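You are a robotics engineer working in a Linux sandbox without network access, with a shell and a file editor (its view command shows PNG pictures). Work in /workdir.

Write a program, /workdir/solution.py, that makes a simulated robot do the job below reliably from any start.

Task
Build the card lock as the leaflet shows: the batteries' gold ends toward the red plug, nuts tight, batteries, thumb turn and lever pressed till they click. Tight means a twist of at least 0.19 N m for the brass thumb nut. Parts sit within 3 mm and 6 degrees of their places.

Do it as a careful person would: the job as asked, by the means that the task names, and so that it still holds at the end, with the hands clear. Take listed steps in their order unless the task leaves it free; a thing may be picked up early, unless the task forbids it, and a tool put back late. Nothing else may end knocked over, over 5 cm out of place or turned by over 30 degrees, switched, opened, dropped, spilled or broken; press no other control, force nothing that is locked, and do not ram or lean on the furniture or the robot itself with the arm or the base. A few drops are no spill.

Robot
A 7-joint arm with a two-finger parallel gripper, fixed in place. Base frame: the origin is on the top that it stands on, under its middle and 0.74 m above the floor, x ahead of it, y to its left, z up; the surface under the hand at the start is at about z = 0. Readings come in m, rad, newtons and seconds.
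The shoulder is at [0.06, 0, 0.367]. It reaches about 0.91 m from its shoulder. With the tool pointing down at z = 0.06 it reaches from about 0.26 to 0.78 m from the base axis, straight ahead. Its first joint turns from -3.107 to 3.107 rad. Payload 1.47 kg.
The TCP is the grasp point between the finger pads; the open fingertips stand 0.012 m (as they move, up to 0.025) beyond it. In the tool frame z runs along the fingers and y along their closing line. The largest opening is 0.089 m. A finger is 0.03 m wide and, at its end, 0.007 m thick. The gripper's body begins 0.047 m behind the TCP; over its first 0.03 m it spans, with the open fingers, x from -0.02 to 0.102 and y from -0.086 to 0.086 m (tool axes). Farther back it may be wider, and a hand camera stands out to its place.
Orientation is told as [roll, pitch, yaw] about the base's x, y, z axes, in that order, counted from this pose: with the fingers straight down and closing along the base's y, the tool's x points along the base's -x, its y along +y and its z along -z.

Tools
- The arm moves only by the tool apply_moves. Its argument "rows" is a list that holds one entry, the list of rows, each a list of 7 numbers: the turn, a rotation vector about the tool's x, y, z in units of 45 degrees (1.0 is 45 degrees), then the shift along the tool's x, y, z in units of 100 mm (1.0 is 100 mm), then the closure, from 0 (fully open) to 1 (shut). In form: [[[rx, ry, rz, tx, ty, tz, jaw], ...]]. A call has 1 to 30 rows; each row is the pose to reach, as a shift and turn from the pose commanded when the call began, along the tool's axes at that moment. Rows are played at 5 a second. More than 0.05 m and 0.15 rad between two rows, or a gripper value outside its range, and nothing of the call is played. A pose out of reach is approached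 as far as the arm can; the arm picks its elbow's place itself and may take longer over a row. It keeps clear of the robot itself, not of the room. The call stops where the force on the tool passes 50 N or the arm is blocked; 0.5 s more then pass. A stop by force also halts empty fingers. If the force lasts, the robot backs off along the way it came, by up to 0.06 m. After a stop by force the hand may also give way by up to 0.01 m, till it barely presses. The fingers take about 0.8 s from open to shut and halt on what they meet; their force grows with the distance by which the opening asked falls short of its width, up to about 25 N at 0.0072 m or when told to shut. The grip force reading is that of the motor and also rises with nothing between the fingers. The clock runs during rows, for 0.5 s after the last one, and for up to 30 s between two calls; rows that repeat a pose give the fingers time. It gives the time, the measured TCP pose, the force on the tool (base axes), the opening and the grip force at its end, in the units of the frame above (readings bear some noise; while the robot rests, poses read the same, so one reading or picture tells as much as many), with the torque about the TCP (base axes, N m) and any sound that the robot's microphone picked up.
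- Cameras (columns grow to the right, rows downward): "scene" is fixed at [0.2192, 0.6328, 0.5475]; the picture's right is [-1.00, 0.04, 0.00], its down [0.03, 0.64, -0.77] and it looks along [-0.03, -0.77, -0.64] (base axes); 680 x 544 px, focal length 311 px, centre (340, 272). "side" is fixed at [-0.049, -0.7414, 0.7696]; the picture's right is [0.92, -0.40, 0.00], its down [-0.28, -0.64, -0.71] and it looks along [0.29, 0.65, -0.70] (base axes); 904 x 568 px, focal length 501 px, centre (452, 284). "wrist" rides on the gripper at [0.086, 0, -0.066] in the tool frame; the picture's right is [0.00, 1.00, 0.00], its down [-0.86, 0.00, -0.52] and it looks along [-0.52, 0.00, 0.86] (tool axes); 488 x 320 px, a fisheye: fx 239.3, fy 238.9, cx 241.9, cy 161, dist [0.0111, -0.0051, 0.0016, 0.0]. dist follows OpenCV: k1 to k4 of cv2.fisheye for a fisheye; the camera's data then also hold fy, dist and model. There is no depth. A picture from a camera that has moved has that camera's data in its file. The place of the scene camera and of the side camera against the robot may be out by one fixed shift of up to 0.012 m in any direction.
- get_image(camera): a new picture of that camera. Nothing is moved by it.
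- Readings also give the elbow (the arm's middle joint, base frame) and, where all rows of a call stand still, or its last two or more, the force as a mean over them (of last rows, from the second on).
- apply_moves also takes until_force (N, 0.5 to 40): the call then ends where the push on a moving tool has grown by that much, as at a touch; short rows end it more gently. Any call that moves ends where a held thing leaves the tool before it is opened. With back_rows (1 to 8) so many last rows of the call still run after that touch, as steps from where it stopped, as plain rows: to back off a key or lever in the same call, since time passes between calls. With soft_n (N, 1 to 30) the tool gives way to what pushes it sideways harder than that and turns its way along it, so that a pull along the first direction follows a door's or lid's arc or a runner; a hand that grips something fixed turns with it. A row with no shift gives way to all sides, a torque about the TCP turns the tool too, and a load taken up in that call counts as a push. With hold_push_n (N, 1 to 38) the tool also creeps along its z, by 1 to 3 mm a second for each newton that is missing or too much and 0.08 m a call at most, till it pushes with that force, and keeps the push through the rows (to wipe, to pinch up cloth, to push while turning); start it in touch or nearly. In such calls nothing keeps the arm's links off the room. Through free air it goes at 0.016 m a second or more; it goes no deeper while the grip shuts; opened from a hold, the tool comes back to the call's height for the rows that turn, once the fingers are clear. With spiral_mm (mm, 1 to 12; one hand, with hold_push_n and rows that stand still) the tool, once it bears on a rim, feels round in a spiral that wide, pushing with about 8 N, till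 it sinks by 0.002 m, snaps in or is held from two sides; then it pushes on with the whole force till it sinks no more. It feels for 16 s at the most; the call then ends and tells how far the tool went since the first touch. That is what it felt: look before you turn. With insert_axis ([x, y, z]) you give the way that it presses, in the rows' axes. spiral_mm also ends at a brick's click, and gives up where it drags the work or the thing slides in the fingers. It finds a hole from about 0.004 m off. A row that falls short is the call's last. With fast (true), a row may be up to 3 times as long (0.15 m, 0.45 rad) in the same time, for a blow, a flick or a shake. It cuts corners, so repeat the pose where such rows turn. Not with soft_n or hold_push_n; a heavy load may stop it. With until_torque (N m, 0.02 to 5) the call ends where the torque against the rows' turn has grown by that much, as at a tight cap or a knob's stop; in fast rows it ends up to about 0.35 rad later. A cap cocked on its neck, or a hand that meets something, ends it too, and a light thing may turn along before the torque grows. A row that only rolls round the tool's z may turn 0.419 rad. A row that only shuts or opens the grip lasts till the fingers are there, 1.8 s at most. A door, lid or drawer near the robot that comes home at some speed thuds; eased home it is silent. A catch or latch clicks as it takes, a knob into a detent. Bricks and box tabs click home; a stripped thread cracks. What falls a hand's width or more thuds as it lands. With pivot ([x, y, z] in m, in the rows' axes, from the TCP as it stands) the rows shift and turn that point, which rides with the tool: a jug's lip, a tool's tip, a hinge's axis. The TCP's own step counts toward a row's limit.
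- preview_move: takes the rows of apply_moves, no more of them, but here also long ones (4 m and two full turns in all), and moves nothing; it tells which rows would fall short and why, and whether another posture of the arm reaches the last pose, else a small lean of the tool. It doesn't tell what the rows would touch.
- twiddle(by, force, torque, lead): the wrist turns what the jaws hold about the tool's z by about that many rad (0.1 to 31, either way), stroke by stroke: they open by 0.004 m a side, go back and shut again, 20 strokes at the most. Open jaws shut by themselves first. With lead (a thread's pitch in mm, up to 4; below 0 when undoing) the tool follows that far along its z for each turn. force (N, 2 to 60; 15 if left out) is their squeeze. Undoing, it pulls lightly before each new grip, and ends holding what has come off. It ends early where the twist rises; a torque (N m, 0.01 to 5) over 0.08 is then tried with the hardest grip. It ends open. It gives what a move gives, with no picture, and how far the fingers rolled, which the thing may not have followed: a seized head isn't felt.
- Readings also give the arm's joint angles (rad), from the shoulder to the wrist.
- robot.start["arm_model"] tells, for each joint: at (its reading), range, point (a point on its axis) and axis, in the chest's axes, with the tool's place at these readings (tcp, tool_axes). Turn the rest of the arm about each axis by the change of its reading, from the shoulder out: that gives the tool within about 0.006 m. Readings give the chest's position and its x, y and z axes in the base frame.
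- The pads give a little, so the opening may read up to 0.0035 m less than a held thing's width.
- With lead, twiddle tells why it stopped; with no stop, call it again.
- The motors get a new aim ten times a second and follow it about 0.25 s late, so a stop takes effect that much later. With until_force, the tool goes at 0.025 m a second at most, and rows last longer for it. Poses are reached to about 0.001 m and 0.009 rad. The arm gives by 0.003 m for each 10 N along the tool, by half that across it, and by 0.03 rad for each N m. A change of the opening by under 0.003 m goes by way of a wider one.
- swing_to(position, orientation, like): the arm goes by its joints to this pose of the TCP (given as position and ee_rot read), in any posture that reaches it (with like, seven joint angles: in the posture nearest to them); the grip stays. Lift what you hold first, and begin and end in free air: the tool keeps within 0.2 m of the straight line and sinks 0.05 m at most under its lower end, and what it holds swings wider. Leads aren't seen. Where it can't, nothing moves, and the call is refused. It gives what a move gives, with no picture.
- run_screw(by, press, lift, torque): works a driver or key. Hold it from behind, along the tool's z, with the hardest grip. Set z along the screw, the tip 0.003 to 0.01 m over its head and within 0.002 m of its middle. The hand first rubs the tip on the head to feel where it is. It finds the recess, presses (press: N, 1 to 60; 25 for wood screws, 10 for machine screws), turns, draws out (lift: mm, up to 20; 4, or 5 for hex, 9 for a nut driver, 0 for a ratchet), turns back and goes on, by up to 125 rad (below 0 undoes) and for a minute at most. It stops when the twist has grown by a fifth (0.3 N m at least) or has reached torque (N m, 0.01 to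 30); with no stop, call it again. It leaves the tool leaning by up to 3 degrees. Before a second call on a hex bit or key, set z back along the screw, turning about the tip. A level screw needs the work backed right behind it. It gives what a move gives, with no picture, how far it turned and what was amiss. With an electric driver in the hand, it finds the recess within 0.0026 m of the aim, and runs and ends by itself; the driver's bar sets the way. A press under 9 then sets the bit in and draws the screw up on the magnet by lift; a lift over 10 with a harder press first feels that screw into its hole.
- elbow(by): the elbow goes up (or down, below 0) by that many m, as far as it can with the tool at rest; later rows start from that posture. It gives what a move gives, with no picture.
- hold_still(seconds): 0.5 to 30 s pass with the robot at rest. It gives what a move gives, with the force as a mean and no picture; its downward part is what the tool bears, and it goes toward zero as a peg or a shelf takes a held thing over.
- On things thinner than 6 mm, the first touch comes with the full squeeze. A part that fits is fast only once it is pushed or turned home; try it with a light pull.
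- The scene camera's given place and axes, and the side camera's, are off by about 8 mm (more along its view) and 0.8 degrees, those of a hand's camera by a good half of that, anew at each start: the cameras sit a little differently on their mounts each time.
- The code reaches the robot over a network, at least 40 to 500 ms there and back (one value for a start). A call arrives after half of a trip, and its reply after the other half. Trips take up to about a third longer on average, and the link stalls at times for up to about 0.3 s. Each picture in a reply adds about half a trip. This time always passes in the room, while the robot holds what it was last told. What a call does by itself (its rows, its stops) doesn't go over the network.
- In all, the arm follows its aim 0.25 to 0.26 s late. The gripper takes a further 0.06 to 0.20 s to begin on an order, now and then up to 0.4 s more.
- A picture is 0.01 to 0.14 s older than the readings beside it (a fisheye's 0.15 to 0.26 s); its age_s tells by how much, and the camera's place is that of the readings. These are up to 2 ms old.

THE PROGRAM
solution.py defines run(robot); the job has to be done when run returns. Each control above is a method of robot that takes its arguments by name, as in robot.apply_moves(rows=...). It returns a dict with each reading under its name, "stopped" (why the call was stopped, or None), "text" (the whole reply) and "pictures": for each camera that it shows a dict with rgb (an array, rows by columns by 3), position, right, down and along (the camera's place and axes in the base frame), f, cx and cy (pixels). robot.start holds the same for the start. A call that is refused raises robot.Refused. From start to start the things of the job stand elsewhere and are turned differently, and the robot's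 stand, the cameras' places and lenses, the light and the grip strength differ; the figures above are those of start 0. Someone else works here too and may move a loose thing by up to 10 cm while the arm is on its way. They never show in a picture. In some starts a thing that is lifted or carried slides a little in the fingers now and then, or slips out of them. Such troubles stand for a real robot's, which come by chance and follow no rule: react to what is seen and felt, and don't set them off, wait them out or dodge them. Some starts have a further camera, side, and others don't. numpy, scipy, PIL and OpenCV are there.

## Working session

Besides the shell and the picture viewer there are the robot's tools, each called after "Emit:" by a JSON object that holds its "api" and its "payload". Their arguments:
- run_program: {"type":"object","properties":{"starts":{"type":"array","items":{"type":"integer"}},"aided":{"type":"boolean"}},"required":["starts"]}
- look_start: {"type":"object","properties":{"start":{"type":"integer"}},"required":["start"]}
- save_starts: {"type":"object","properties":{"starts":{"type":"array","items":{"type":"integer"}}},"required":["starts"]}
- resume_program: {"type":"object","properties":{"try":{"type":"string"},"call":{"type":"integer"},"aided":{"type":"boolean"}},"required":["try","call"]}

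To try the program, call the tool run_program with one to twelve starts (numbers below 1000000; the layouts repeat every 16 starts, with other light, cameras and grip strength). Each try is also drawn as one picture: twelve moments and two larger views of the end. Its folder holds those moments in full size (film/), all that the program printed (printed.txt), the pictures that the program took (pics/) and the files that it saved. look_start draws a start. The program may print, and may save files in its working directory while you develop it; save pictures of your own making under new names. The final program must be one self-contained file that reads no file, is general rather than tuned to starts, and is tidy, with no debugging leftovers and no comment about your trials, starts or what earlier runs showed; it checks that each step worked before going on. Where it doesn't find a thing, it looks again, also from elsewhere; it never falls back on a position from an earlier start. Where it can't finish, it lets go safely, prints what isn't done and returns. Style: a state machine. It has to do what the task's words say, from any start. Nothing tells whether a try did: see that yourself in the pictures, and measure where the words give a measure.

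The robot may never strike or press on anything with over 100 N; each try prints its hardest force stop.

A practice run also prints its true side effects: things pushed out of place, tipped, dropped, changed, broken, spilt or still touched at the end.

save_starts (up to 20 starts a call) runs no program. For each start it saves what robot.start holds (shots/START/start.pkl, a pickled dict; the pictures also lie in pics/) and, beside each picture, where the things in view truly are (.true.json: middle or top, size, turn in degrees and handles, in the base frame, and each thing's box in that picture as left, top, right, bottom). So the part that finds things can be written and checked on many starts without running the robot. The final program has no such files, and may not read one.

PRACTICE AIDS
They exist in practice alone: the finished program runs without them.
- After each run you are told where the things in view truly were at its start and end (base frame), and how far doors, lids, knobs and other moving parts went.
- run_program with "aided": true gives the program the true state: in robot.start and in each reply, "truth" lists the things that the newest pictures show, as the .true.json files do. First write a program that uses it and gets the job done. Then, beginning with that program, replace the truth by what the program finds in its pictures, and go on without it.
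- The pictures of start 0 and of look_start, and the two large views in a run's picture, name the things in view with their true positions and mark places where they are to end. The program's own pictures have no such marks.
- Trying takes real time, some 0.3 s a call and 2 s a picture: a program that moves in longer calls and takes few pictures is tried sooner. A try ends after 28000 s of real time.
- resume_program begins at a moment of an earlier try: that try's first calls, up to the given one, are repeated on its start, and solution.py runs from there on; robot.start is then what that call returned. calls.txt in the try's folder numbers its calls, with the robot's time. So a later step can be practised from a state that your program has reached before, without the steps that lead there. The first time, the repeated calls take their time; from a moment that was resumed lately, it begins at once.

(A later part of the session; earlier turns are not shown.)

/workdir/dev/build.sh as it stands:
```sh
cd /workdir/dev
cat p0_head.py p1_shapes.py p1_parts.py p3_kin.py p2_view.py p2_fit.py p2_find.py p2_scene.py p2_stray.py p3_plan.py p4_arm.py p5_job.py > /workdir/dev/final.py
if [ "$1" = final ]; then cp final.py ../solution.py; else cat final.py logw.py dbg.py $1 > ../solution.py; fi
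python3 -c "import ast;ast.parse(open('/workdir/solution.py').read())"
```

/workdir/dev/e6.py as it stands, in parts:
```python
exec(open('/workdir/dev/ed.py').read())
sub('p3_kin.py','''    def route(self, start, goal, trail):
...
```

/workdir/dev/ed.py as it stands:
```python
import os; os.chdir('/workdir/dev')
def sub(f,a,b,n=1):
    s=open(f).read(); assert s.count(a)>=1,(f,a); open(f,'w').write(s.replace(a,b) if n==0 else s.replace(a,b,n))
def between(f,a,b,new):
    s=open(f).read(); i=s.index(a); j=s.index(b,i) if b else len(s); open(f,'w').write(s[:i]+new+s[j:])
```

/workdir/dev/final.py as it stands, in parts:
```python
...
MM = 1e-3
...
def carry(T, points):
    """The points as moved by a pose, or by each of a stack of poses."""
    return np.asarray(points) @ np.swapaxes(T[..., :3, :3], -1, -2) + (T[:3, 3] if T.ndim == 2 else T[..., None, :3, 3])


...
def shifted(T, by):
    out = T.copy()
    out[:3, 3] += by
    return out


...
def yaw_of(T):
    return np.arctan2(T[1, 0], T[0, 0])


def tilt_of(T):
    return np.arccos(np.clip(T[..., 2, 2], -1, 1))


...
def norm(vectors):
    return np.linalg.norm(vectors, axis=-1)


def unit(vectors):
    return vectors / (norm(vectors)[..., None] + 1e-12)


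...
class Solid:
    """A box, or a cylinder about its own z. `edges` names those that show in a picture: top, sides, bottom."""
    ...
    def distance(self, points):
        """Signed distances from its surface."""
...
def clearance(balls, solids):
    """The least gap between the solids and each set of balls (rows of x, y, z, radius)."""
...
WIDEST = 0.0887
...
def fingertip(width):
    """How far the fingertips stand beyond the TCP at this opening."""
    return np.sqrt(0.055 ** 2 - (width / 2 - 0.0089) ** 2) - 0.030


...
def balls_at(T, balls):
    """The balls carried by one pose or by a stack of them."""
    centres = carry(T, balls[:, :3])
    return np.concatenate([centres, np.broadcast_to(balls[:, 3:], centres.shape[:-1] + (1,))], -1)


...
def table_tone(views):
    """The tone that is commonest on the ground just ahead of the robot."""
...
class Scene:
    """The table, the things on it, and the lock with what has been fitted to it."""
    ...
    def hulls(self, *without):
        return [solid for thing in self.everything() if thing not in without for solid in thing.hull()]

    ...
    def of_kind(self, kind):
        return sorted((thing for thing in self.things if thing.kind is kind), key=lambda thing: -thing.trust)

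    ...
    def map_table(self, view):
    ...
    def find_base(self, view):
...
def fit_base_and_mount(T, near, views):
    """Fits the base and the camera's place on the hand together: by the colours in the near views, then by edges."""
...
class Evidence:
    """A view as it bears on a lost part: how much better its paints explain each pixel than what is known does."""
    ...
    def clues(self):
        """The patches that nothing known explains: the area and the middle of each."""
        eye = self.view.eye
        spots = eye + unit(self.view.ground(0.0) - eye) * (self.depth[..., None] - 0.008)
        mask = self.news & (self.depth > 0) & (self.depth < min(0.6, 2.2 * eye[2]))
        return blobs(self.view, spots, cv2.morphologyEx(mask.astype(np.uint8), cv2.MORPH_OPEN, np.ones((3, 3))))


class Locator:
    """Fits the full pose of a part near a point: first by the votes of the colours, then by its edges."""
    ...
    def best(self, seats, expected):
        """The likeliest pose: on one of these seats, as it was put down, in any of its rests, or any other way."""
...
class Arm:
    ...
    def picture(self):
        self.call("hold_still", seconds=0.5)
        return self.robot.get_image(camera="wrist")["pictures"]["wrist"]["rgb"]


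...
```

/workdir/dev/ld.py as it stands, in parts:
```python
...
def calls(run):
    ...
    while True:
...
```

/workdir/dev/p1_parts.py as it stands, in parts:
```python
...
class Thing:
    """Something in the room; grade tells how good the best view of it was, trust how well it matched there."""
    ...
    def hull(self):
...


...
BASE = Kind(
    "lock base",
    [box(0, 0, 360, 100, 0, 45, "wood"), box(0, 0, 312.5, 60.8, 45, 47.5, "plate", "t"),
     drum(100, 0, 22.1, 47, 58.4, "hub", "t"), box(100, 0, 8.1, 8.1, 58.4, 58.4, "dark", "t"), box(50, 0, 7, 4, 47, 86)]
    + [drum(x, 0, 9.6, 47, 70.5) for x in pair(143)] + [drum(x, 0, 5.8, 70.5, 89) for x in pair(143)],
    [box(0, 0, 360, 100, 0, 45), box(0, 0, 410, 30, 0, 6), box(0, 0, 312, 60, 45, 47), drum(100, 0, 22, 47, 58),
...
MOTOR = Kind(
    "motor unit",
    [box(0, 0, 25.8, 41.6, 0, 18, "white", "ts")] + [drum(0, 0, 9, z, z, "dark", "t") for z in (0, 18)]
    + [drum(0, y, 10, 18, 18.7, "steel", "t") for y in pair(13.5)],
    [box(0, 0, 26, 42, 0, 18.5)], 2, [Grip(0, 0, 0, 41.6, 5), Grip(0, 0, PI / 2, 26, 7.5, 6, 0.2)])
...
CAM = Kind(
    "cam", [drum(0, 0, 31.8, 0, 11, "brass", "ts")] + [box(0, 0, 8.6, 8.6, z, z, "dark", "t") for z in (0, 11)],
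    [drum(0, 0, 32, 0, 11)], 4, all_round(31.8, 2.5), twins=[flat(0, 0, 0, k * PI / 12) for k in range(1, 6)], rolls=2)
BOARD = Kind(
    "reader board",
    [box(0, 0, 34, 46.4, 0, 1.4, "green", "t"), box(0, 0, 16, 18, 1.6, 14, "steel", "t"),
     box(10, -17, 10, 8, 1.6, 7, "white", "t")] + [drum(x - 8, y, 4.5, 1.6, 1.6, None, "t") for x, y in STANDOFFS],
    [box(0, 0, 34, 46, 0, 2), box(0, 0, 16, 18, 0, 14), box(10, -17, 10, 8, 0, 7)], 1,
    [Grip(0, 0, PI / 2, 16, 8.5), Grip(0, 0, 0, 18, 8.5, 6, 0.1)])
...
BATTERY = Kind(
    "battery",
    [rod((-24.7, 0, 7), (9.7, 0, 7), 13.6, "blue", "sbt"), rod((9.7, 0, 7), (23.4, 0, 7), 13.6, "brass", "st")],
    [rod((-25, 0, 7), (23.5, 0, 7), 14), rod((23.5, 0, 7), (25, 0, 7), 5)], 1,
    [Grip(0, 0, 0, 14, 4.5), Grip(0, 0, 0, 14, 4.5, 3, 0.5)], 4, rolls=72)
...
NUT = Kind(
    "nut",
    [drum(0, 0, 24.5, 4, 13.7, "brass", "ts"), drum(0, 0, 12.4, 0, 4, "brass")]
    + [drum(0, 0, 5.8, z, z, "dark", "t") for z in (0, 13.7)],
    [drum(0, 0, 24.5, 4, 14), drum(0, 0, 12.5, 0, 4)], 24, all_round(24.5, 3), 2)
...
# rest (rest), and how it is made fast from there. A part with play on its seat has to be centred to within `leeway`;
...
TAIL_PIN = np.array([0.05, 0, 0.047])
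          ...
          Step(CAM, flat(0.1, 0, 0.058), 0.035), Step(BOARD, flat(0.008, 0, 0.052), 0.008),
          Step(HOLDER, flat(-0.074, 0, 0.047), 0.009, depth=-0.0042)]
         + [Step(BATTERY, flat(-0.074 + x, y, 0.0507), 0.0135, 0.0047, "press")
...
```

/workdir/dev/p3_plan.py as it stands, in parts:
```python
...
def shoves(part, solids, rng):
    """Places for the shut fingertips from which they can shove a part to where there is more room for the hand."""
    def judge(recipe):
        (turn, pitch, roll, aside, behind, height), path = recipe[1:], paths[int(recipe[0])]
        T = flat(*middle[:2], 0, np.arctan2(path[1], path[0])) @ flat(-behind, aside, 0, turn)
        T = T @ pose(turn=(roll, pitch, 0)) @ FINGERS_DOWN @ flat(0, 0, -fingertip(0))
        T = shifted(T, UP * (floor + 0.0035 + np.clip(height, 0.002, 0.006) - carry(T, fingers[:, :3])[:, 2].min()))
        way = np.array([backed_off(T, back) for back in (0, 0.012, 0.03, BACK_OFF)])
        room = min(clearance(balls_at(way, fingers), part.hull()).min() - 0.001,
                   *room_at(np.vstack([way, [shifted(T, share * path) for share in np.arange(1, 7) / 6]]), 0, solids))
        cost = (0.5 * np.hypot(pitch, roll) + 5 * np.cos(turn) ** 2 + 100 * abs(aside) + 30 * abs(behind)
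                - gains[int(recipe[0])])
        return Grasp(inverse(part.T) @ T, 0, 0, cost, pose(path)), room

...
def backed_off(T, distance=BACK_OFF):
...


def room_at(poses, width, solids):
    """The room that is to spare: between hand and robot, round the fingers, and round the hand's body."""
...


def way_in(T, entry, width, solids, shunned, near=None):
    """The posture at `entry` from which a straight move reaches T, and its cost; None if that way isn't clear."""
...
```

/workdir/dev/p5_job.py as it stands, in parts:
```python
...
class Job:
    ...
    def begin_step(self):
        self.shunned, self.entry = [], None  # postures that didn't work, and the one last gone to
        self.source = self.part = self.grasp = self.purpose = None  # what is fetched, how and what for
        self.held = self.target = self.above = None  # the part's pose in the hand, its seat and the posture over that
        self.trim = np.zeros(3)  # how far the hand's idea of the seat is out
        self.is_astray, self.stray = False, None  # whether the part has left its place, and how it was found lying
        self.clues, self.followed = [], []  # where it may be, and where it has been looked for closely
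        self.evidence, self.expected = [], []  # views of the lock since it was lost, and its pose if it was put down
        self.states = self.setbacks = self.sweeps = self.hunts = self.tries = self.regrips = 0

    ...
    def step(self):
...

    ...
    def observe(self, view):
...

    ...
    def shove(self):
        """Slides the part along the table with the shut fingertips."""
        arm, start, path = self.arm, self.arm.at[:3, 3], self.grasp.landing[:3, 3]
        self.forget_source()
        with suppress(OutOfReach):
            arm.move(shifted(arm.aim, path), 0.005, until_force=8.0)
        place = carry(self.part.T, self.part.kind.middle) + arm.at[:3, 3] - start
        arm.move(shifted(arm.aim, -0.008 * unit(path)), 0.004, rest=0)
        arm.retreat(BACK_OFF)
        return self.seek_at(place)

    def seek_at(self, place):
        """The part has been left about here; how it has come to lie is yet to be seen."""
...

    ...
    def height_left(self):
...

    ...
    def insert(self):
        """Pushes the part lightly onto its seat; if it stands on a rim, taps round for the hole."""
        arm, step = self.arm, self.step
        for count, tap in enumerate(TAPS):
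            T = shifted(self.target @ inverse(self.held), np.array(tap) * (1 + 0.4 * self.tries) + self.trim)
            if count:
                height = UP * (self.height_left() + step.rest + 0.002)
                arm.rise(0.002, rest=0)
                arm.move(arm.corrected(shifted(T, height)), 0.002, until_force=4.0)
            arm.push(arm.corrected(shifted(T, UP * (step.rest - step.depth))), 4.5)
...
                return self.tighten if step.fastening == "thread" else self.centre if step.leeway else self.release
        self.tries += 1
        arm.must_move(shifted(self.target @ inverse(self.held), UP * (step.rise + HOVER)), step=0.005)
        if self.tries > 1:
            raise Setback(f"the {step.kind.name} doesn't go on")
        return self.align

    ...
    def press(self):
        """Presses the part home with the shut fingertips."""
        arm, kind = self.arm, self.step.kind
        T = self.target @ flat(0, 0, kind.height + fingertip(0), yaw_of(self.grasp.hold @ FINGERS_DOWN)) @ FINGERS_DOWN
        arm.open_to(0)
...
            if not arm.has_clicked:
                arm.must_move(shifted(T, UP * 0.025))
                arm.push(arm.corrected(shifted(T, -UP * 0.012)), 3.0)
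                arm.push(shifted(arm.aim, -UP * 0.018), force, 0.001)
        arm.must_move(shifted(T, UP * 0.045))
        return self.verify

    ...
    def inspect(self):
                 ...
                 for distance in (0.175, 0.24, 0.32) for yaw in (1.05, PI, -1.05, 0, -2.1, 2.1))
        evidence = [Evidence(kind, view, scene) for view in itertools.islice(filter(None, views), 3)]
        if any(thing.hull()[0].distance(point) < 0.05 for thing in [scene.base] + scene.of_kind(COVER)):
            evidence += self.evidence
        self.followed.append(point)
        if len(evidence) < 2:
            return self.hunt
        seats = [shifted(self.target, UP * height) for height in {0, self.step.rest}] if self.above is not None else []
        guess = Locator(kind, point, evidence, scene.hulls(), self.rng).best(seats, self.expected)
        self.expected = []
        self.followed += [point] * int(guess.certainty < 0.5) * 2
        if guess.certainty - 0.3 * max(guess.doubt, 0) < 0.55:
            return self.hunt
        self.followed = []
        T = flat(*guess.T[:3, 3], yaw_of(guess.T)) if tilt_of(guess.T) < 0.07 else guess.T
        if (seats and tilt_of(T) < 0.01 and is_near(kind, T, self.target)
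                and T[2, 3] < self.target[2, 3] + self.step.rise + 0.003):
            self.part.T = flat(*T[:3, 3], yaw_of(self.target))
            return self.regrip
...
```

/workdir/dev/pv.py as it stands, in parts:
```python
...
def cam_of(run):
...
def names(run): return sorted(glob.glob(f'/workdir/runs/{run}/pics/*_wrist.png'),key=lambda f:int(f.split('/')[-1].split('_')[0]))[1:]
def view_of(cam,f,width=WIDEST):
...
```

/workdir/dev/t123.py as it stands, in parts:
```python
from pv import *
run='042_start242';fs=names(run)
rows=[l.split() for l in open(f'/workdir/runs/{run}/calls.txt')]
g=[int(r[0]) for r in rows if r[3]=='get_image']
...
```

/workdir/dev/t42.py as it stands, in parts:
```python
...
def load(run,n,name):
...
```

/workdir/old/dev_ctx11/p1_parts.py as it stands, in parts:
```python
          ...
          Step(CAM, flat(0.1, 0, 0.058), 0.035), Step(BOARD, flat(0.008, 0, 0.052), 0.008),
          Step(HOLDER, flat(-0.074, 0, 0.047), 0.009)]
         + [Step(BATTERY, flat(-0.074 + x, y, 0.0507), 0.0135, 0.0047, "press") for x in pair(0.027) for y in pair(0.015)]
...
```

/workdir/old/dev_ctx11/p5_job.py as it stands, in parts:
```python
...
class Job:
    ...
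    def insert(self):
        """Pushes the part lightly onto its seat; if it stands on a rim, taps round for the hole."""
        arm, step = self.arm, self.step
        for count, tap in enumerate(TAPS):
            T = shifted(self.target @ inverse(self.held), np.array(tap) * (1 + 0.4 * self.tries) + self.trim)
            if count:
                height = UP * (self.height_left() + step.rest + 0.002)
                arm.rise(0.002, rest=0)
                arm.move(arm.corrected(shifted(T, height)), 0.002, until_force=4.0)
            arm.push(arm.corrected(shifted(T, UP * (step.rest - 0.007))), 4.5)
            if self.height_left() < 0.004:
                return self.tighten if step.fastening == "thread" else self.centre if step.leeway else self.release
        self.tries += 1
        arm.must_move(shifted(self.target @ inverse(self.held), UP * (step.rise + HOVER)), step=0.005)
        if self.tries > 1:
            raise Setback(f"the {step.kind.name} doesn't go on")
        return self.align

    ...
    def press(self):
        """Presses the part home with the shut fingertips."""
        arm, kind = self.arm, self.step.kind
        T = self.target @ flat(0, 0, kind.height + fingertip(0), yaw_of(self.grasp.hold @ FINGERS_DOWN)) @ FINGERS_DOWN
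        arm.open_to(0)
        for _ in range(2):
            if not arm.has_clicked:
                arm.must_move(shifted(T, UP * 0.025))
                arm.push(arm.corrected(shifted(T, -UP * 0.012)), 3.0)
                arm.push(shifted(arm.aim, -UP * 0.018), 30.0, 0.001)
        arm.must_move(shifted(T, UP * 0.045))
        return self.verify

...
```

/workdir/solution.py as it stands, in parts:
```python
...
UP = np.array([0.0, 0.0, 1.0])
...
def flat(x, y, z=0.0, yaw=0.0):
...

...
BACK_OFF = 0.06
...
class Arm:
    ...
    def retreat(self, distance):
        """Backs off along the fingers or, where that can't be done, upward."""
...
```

View /workdir/v/a.png

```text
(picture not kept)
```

```bash
cd /workdir/dev && python3 - <<'E'
exec(open('/workdir/dev/ed.py').read())
sub('p1_parts.py','''# the thumb turn's catch only holds if the cover's hole is centred on the tail pin.
Step = namedtuple("Step", "kind seat rise rest fastening leeway", defaults=(0.0, None, None))''',
'''# the thumb turn's catch only holds if the cover's hole is centred on the tail pin. The hand aims `depth` below the place
# of rest; the holder is gripped so low that it is let go on its pins, with the fingertips clear of the lock's plate.
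Step = namedtuple("Step", "kind seat rise rest fastening leeway depth", defaults=(0.0, None, None, 0.007))''')
sub('p1_parts.py','flat(-0.074, 0, 0.047), 0.009)]','flat(-0.074, 0, 0.047), 0.009, depth=-0.0042)]')
sub('p5_job.py','''UP * (step.rest - 0.007))), 4.5)
            if self.height_left() < 0.004:''','''UP * (step.rest - step.depth))), 4.5)
            if self.height_left() < max(0.004, 0.0018 - step.depth):''')
sub('p5_job.py','''        for _ in range(2):
            if not arm.has_clicked:''','''        for force in (18.0, 30.0):
            if not arm.has_clicked:''')
sub('p5_job.py','-UP * 0.018), 30.0, 0.001)','-UP * 0.018), force, 0.001)')
E
cd .. && bash dev/build.sh final && awk 'length>120' solution.py; cat dev/p2_stray.py
```

```text
# the thumb turn's catch only holds if the cover's hole is centred on the tail pin. The hand aims `depth` below the place


# ---------------------------------------------------------------- finding a part that has fallen, however it lies

LEVEL, FREE = np.array([1, 1, 0, 0, 0, 1]), np.ones(6)  # the ways in which a pose may vary
# The edges of a guess are those that the views show, less those that they don't.
Guess = namedtuple("Guess", "T votes edges certainty doubt")


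def change_in(view, earlier):
    """How plainly each pixel differs from a view taken earlier from the same place (0 to 1)."""
    pixels = earlier.project(view.ground(0.06))
    old, kernel = sample(earlier.tones, pixels), np.ones((3, 3))
    new = view.tones - np.median((view.tones - old)[view.free], 0)
    beyond = np.maximum(new - cv2.dilate(old, kernel), cv2.erode(old, kernel) - new).clip(0)
    return ramp(norm(beyond * [1.5, 1.2, 1]), 0.04, 0.14)


class Evidence:
    """A view as it bears on a lost part: how much better its paints explain each pixel than what is known does."""

    def __init__(self, kind, view, scene, earlier=None):
        self.view, self.paints = view, sorted({solid.paint or "mirror" for solid in kind.looks} | {"mirror"})
        ground, eye = view.ground(0.0), view.eye
        is_free = ndimage.binary_erosion(view.free, iterations=7) & ~hidden(ground, eye, STAND, -4 * MM)
        self.depth = is_free * norm(ground - eye)
        known, is_covered = np.zeros(self.depth.shape), np.zeros(self.depth.shape, bool)
        for thing in scene.everything():
            inside = hidden(ground, eye, thing.hull(), -3 * MM)
            points, colours = ground[inside], view.colours[inside]
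            for solid in thing.looks():
                self.depth[inside] = np.minimum(self.depth[inside], solid.entry(eye, points) * norm(points - eye))
                is_near = solid.entry(eye, points, -3 * MM) < 1
                known[inside] = np.maximum(known[inside], colours @ PAINTS[solid.paint or "steel"] * is_near)
            is_covered |= inside & (thing.kind in (BASE, COVER) or thing in scene.fitted)
        self.votes = view.colours @ np.float32([PAINTS[paint] for paint in self.paints]).T
        self.votes -= self.votes.clip(0) * known.clip(0, 1)[..., None]
        telling = [paint not in ("dark", "mirror") for paint in self.paints]
        self.news = (self.votes[..., telling].max(-1) > 0.55) & (known < 0.3)
        if earlier:
            change = change_in(view, earlier)
            self.news = np.where(is_covered, change > 0.5, self.news & (ndimage.maximum_filter(change, 5) > 0.3))
            self.votes = self.votes + ((1.4 * change - 0.5) * is_covered)[..., None]
        self.votes = cv2.GaussianBlur(self.votes, (0, 0), 0.7)

    def clues(self):
        """The patches that nothing known explains: the area and the middle of each."""
        eye = self.view.eye
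        spots = eye + unit(self.view.ground(0.0) - eye) * (self.depth[..., None] - 0.008)
        mask = self.news & (self.depth > 0) & (self.depth < min(0.6, 2.2 * eye[2]))
        return blobs(self.view, spots, cv2.morphologyEx(mask.astype(np.uint8), cv2.MORPH_OPEN, np.ones((3, 3))))


class Locator:
    """Fits the full pose of a part near a point: first by the votes of the colours, then by its edges."""

    def __init__(self, kind, point, evidence, solids, rng):
        self.kind, self.point, self.evidence, self.solids, self.rng = kind, point, evidence, solids, rng
        skin = skin_of(kind.looks, kind.radius / 20)
        picks = np.searchsorted(skin.areas.cumsum() / skin.areas.sum(), (np.arange(400) + rng.random(400)) / 401)
        self.points, self.normals, _, self.paints = (column[picks] for column in skin)
        self.ways = unit(CUBE[CUBE.any(1)][:, None] + 0.4 * CUBE[::2]).reshape(-1, 3)
        self.shown = np.array([(self.normals @ way).clip(0) * ~hidden(self.points, 2 * way, kind.looks, 0.2 * MM)
                               for way in self.ways]) * skin.areas.sum() / len(picks)
        grid = level_grid(point, 0.0, 2 * MM, 60)
        self.floor = (1 - painted(solids, point + UP, grid)[1].clip(0, 1)).astype(np.float32) * (1 + point[2])

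    def floor_at(self, points):
        """The height of what is known to be there."""
        return sample(self.floor, (points[..., :2] - self.point[:2]) / (2 * MM) + 60, cv2.INTER_NEAREST)

    def votes(self, poses):
        """For a stack of poses: the votes for each, and the most that they could be."""
        points, total, most = carry(poses, self.points), 0, 1e-9
        mirrors = np.isin(self.paints, SHINY) & (poses[:, 2, :3] @ self.normals.T < 0.6)
        paints = self.evidence[0].paints
        layers = np.where(mirrors, paints.index("mirror"), np.searchsorted(paints, self.paints))
        for evidence in self.evidence:
            view = evidence.view
            ways = np.einsum("nij,ni->nj", poses[:, :3, :3], view.eye - points.mean(1))
            column, row = np.moveaxis(view.project(points).round().clip(0, view.camera.size - 1).astype(int), -1, 0)
            in_front = norm(points - view.eye) < evidence.depth[row, column] + 0.004
            areas = self.shown[(ways @ self.ways.T).argmax(1)] * in_front
            total += (areas * evidence.votes[row, column, layers]).sum(1)
            most += (areas * np.where(mirrors, 0.4, 1)).sum(1)
        sunk = ((self.floor_at(points) - points[..., 2] - MM).clip(0, 0.01) / 0.01).mean(1)
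        return total - 3 * sunk * self.shown.sum(1).mean() * len(self.evidence), most

    def climb(self, poses, ways, keep):
        """The best few of these poses once each has wandered uphill in the votes."""
        sizes, counts = np.geomspace(1, 0.07, 16), np.geomspace(len(poses), keep, 16).round().astype(int)
        for size, count in zip(sizes, counts):
            scales = np.repeat([0.004 + 0.2 * self.kind.radius, 0.4], 3)
            steps = self.rng.normal(size=(len(poses), 16, 6)) * ways * size * scales
            steps[:, 0], steps[:, 1::3, 3:] = 0, 0
            variants = np.tile(np.eye(4), steps.shape[:2] + (1, 1))
            turns = Rotation.from_rotvec(steps[..., 3:].reshape(-1, 3)).as_matrix().reshape(-1, 16, 3, 3)
            middles = carry(poses, [self.kind.middle]) + steps[..., :3]
            variants[..., :3, :3] = turns @ poses[:, None, :3, :3]
            variants[..., :3, 3] = middles - variants[..., :3, :3] @ self.kind.middle
            votes = self.votes(variants.reshape(-1, 4, 4))[0].reshape(-1, 16)
            poses = variants[np.arange(len(variants)), votes.argmax(1)][np.argsort(-votes.max(1))[:count]]
        return poses

    def judge(self, T, ways, doubt=0.0):
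        """The pose fitted to the edges, with what speaks for and against it."""
        frame = pose(carry(T, self.kind.middle))
        looks = [Solid(inverse(frame) @ T @ solid.T, solid.half, solid.is_round, solid.paint,
                       "tsb" if solid.half[2] > MM else "t")
                 for solid in self.kind.looks]
        slack = ways * np.repeat([0.003, 0.15], 3)
        fit = refine(looks, frame, [evidence.view for evidence in self.evidence], slack, (4, 3, 2, 1.5), self.solids)
        T = fit.T @ inverse(frame) @ T
        points = carry(T, self.kind.shell.points)
        gaps = points[:, 2] - self.floor_at(points)
        doubt += 100 * (max(0, -points[:, 2].min() - 1.5 * MM) + np.clip(gaps.min() - 2 * MM, 0, 0.004))
        return self.weigh(T, fit, doubt)

    def weigh(self, T, fit, doubt=0.0):
        (votes,), (most,) = self.votes(T[None])
        certainty = fit.match + 0.2 * np.clip(votes / most, -1, 1)
        return Guess(self.kind.righted(T), votes, fit.count * (fit.match - 0.35), certainty, doubt)

    def best(self, seats, expected):
        """The likeliest pose: on one of these seats, as it was put down, in any of its rests, or any other way."""
        kind, rests, guesses = self.kind, {}, [self.judge(seat, FREE * 0.3) for seat in seats]
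        guesses += [self.judge(self.climb(T[None], LEVEL * 0.4, 1)[0], LEVEL, -0.3) for T in expected]
        for rest in map(kind.standing, kind.rests):
            x, y, z = kind.righted(rest)[2, :3]
            around = wrap(np.arctan2(y, x) + 0.01, 2 * PI / kind.repeats) * np.hypot(x, y) * (not kind.is_round)
            rests[round(5 * z), round(3 * around)] = rest
        for rest, height in itertools.product(rests.values(), {0.0, round(float(self.floor_at(self.point)), 3)}):
            seeds = np.array([flat(*self.point[:2], height, yaw) @ rest for yaw in np.arange(8) * PI / 4])
            guesses.append(self.judge(self.climb(seeds, LEVEL, 1)[0], LEVEL))
        seeds = [pose(self.point, turn) @ pose(-kind.middle) for turn in Rotation.random(30, self.rng).as_rotvec()]
        seeds = np.array(seeds + [guess.T for guess in guesses])
        guesses += [self.judge(T, FREE, 0.15) for T in self.climb(seeds, FREE, 6)]
        merits = np.array([(guess.votes, guess.edges) for guess in guesses])
        merits = (merits / merits.max(0).clip(1e-6)) @ [1, 0.8] - [guess.doubt for guess in guesses]
        return guesses[merits.argmax()]
```

```bash
cd /workdir/dev && python3 - <<'E'
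exec(open('/workdir/dev/ed.py').read())
sub('p1_parts.py','''# the thumb turn's catch only holds if the cover's hole is centred on the tail pin. The hand aims `depth` below the place
# of rest; the holder is gripped so low that it is let go on its pins, with the fingertips clear of the lock's plate.''',
'''# the thumb turn's catch only holds if the cover's hole is centred on the tail pin. The hand aims `depth` below the
# rest; the holder is gripped so low that it is let go on its pins, with the fingertips clear of the lock's plate.''')
E
cd .. && bash dev/build.sh final && cd dev && sed -n 12,85p p1_parts.py | grep -v '^\s*$' | head -75; sed -n 124,130p p1_parts.py; cat > t124.py <<'E'
from pv import *
import pickle
run='042_start242';fs=names(run);cam=cam_of(run)
rows=[l.split() for l in open(f'/workdir/runs/{run}/calls.txt')]
g=[int(r[0]) for r in rows if r[3]=='get_image']
V=lambda w,wd=WIDEST: view_of(cam,fs[g.index(w)],wd)
first=[V(w) for w in g[:2]];cam.table_tone=table_tone(first)
sc=Scene()
for v in first: sc.map_table(v);sc.find_base(v)
near=[V(w) for w in g[2:8]]
fit=fit_base_and_mount(sc.base.T,near,first+near);sc.base.T=fit.T;print('match',fit.match)
for v in first+near: sc.map_table(v)
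for v in first+near: sc.observe(v)
sc.things=[t for t in sc.things if t.kind not in (BOARD,MOTOR,CAM)]
for w in (288,306,321):
    s2=Scene();s2.table=sc.table;s2.base=sc.base;s2.things=list(sc.things);s2.observe(V(w))
    print(w,[(t.T[:2,3].round(3),round(np.degrees(yaw_of(t.T))),round(t.trust,2)) for t in s2.of_kind(BOARD)])
for w in (292,296): print(w,V(w).tool.round(3))
vs=[V(w) for w in (318,321,324)]
ev=[Evidence(BOARD,v,sc) for v in vs]
print([[(round(a/MM**2),m.round(3)) for a,m,_ in e.clues() if norm(m[:2]-(.1,.17))<.1] for e in ev])
gu=Locator(BOARD,np.array([.1,.17,.008]),ev,sc.hulls(),np.random.default_rng(0)).best([],[])
print(gu.T[:3,3].round(3),round(np.degrees(yaw_of(gu.T))),tilt_of(gu.T),gu.certainty,gu.doubt)
pickle.dump([(t.kind.name,t.T,t.trust) for t in sc.things]+[('base',sc.base.T,0)],open('sc242.pkl','wb'))
E
python3 t124.py
```

```text
    """A sort of thing: what it looks like, the room it takes, how often its shape repeats in a turn, its grips.
    Its twins are the other poses in which it has much the same colours; in as many rolls about its x it is the same."""
    def __init__(self, name, looks, hull, repeats=1, grips=(), count=1, twins=(), rolls=1):
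        self.name, self.looks, self.hull = name, looks, hull
        self.repeats, self.grips, self.count = repeats, grips, count
        self.twins = [np.eye(4), *twins]
        self.corners = np.vstack([carry(solid.T, CUBE * solid.half) for solid in looks])
        self.radius, self.height = norm(self.corners[:, :2]).max(), self.corners[:, 2].max()
        self.is_round = looks[0].is_round and repeats > 2
        self.rolls = [turned_about(hull[0].T[:3, 3], (2 * PI * k / rolls, 0, 0)) for k in range(rolls)]
    @cached_property
    def shell(self):
        return skin_of(self.hull, self.radius / 25 + 0.5 * MM)
    @cached_property
    def middle(self):
        return np.average(self.shell.points, 0, self.shell.areas)
    @cached_property
    def facets(self):
        """The normals of its convex hull, each divided by that face's distance from its middle."""
        planes = np.unique(ConvexHull(self.shell.points - self.middle).equations.round(6), axis=0)
        return planes[:, :3] / -planes[:, 3:]
    def falls_to(self, downs):
        """Let go with these directions of its own pointing down, it topples until those returned do."""
        for _ in range(6):
            downs = self.facets[(downs @ self.facets.T).argmax(-1)]
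        return unit(downs)
    @cached_property
    def rests(self):
        """Its directions that point down in the ways that it can lie on the table."""
        return unit(np.unique(self.falls_to(self.facets).round(3), axis=0))
    def standing(self, down):
        """Its pose on the table, with this direction of its own pointing down and its middle over the origin."""
        return pose(UP * ((self.shell.points - self.middle) @ down).max(), turn_between(down, -UP)) @ pose(-self.middle)
    def settled(self, T):
        """The pose that it comes to if it is let go like this over the table."""
        rest = self.standing(self.falls_to(-T[2, :3]))
        turn = turn_between(T[:3, :3] @ rest[2, :3], UP)
        middle = (*carry(T, self.middle)[:2], carry(rest, self.middle)[2])
        return pose(middle, turn) @ pose(turn=turn_of(T)) @ pose(-self.middle)
    def righted(self, T):
        """The most upright of the poses that are the same as this one."""
        return min((T @ roll for roll in self.rolls), key=tilt_of)
class Thing:
    """Something in the room; grade tells how good the best view of it was, trust how well it matched there."""
    def __init__(self, kind, T, grade=np.inf, trust=1.0):
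        self.kind, self.T, self.grade, self.trust = kind, T, grade, trust
        self.area, self.match, self.visits = 0.0, 0.0, 0
    @property
    def is_sure(self):
        return self.trust > 1.3 - 0.06 * self.visits and self.grade > 2.2
    def looks(self):
        return placed(self.kind.looks, self.T)
    def hull(self):
        return placed(self.kind.hull, self.T)
def pair(size):
    return (-size, size)
BOARD = Kind(
    "reader board",
    [box(0, 0, 34, 46.4, 0, 1.4, "green", "t"), box(0, 0, 16, 18, 1.6, 14, "steel", "t"),
     box(10, -17, 10, 8, 1.6, 7, "white", "t")] + [drum(x - 8, y, 4.5, 1.6, 1.6, None, "t") for x, y in STANDOFFS],
    [box(0, 0, 34, 46, 0, 2), box(0, 0, 16, 18, 0, 14), box(10, -17, 10, 8, 0, 7)], 1,
    [Grip(0, 0, PI / 2, 16, 8.5), Grip(0, 0, 0, 18, 8.5, 6, 0.1)])
HOLDER = Kind(
match 0.8966643870165706
288 [(array([0.084, 0.176]), 99, np.float64(1.2))]
306 [(array([0.09, 0.17]), 90, np.float64(1.29))]
321 []
292 [[-0.133 -0.989  0.063  0.062]
 [-0.452  0.004 -0.892  0.258]
 [ 0.882 -0.147 -0.448  0.052]
 [ 0.     0.     0.     1.   ]]
296 [[-0.133 -0.989  0.063  0.064]
 [-0.453  0.004 -0.892  0.228]
 [ 0.882 -0.147 -0.448  0.037]
 [ 0.     0.     0.     1.   ]]
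[[(968, array([0.098, 0.173, 0.005]))], [(1019, array([0.097, 0.168, 0.005]))], [(254, array([0.09 , 0.188, 0.007]))]]
[0.1   0.168 0.014] -91 3.141592653589793 0.6247673720496845 0.0
```

```bash
cd /workdir/dev && cp p3_plan.py /tmp/p3_plan_before.py && python3 - <<'E'
exec(open('/workdir/dev/ed.py').read())
sub('p3_plan.py','''        room = min(clearance(balls_at(way, fingers), part.hull()).min() - 0.001,
                   *room_at(np.vstack([way, [shifted(T, share * path) for share in np.arange(1, 7) / 6]]), 0, solids))
''','''        early = np.array([shifted(T, length * unit(path)) for length in np.arange(1, 11) * 0.004])
        room = min(clearance(balls_at(way, fingers), part.hull()).min() - 0.001,
                   -clearance(balls_at(early, fingers), part.hull()).min() - 0.003,  # the fingers have to catch it
                   *room_at(np.vstack([way, [shifted(T, share * path) for share in np.arange(1, 7) / 6]]), 0, solids))
''')
E
cd .. && bash dev/build.sh final && cd dev && cat > t125.py <<'E'
from pv import *
import pickle,time,final
kinds={k.name:k for k in vars(final).values() if isinstance(k,Kind)}
sc=Scene()
for n,T,tr in pickle.load(open('sc242.pkl','rb')):
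    if n=='base': sc.base=Thing(BASE,T)
    else: sc.things.append(Thing(kinds[n],T,3,tr))
others=[Solid(s.T,s.half-.002,s.is_round) for s in sc.hulls()]
for kind,x,y,yaw in [(BOARD,.088,.173,95),(BOARD,.088,.185,95),(BOARD,.088,.195,30),(BATTERY,.088,.18,60),(BATTERY,.151,-.058,-126),(NUT,.09,.185,0)]:
    part=Thing(kind,flat(x,y,0,np.radians(yaw)));t=time.time()
    oth=[s for s in others if s.distance(part.T[:3,3]+.007*UP)>.002]
    gs=shoves(part,oth,np.random.default_rng(0));ok=[]
    for g in gs[:30]:
        T=part.T@g.hold
        if way_in(T,backed_off(T),0,oth,[])[0] is not None: ok.append(g)
    print(kind.name,x,y,len(gs),len(ok),round(time.time()-t),end=' ')
    if ok:
        g=ok[0];T=part.T@g.hold;print('path',(g.landing[:3,3]/MM).round(),'tip',(carry(T,(0,0,fingertip(0)))/MM).round(),'z',T[:3,2].round(2),'x',T[:3,0].round(2),end='')
    print(flush=True)
E
timeout 400 python3 t125.py
```

```text
reader board 0.088 0.173 463 30 29 path [130. -11.   0.] tip [ 71. 182.  16.] z [-0.02 -0.87 -0.49] x [-0.15 -0.48  0.86]
reader board 0.088 0.185 729 30 28 path [138.  24.   0.] tip [ 71. 180.  20.] z [-0.19 -0.86 -0.48] x [ 0.26 -0.51  0.82]
reader board 0.088 0.195 966 8 30 path [140.   0.   0.] tip [ 55. 195.  12.] z [ 0.08 -0.66 -0.75] x [ 0.    0.75 -0.66]
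battery 0.088 0.18 896 30 28 path [140.   0.   0.] tip [ 69. 180.  16.] z [ 0.21 -0.85 -0.49] x [-0.19 -0.53  0.83]
battery 0.151 -0.058 740 30 35 path [  -0. -140.    0.] tip [146. -24.  11.] z [-0.33  0.26 -0.91] x [ 0.94  0.1  -0.32]
nut 0.09 0.185 703 30 25 path [118.  21.   0.] tip [ 69. 181.  15.] z [-0.06 -0.86 -0.51] x [ 0.22 -0.51  0.83]
```

```bash
cd /workdir/dev && python3 - <<'E'
exec(open('/workdir/dev/ed.py').read())
sub('p5_job.py','''        arm.retreat(BACK_OFF)
        return self.seek_at(place)''','''        arm.retreat(BACK_OFF)
        self.expected = [self.part.T]  # the fingers may have missed it
        return self.seek_at(place)''')
sub('p5_job.py','''        guess = Locator(kind, point, evidence, scene.hulls(), self.rng).best(seats, self.expected)
        self.expected = []
''','''        expected = [T for T in self.expected if norm((carry(T, kind.middle) - point)[:2]) < 0.03]
        guess = Locator(kind, point, evidence, scene.hulls(), self.rng).best(seats, expected)
        self.expected = [] if expected else self.expected
''')
sub('p5_job.py',"and its pose if it was put down","and the pose it was left in")
E
cd .. && bash dev/build.sh final && awk 'length>120' solution.py; cd dev; sed -i 's/\.best(\[\],\[\])/.best([],[flat(.084,.176,0,np.radians(99))])/' t124.py && python3 t124.py | tail -1; python3 lint.py | tail -5; cd ..; python3 -c "import solution"
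```

```text
[0.089 0.171 0.   ] 90 1.4901161193847656e-08 0.550662215000633 -0.3
unused local slack in align
unused globals []
attrs never read []
attrs never set ['MARGIN', 'Refused', 'TRAVEL', 'binary_erosion', 'default_rng', 'equations', 'findall', 'get_image', 'label', 'maximum_filter', 'start']
long lines 0 max 120 lines 2298
```

```bash
cd /workdir && cp solution.py old/final_050.py && cmp solution.py dev/final.py
```

```text
(no output)
```

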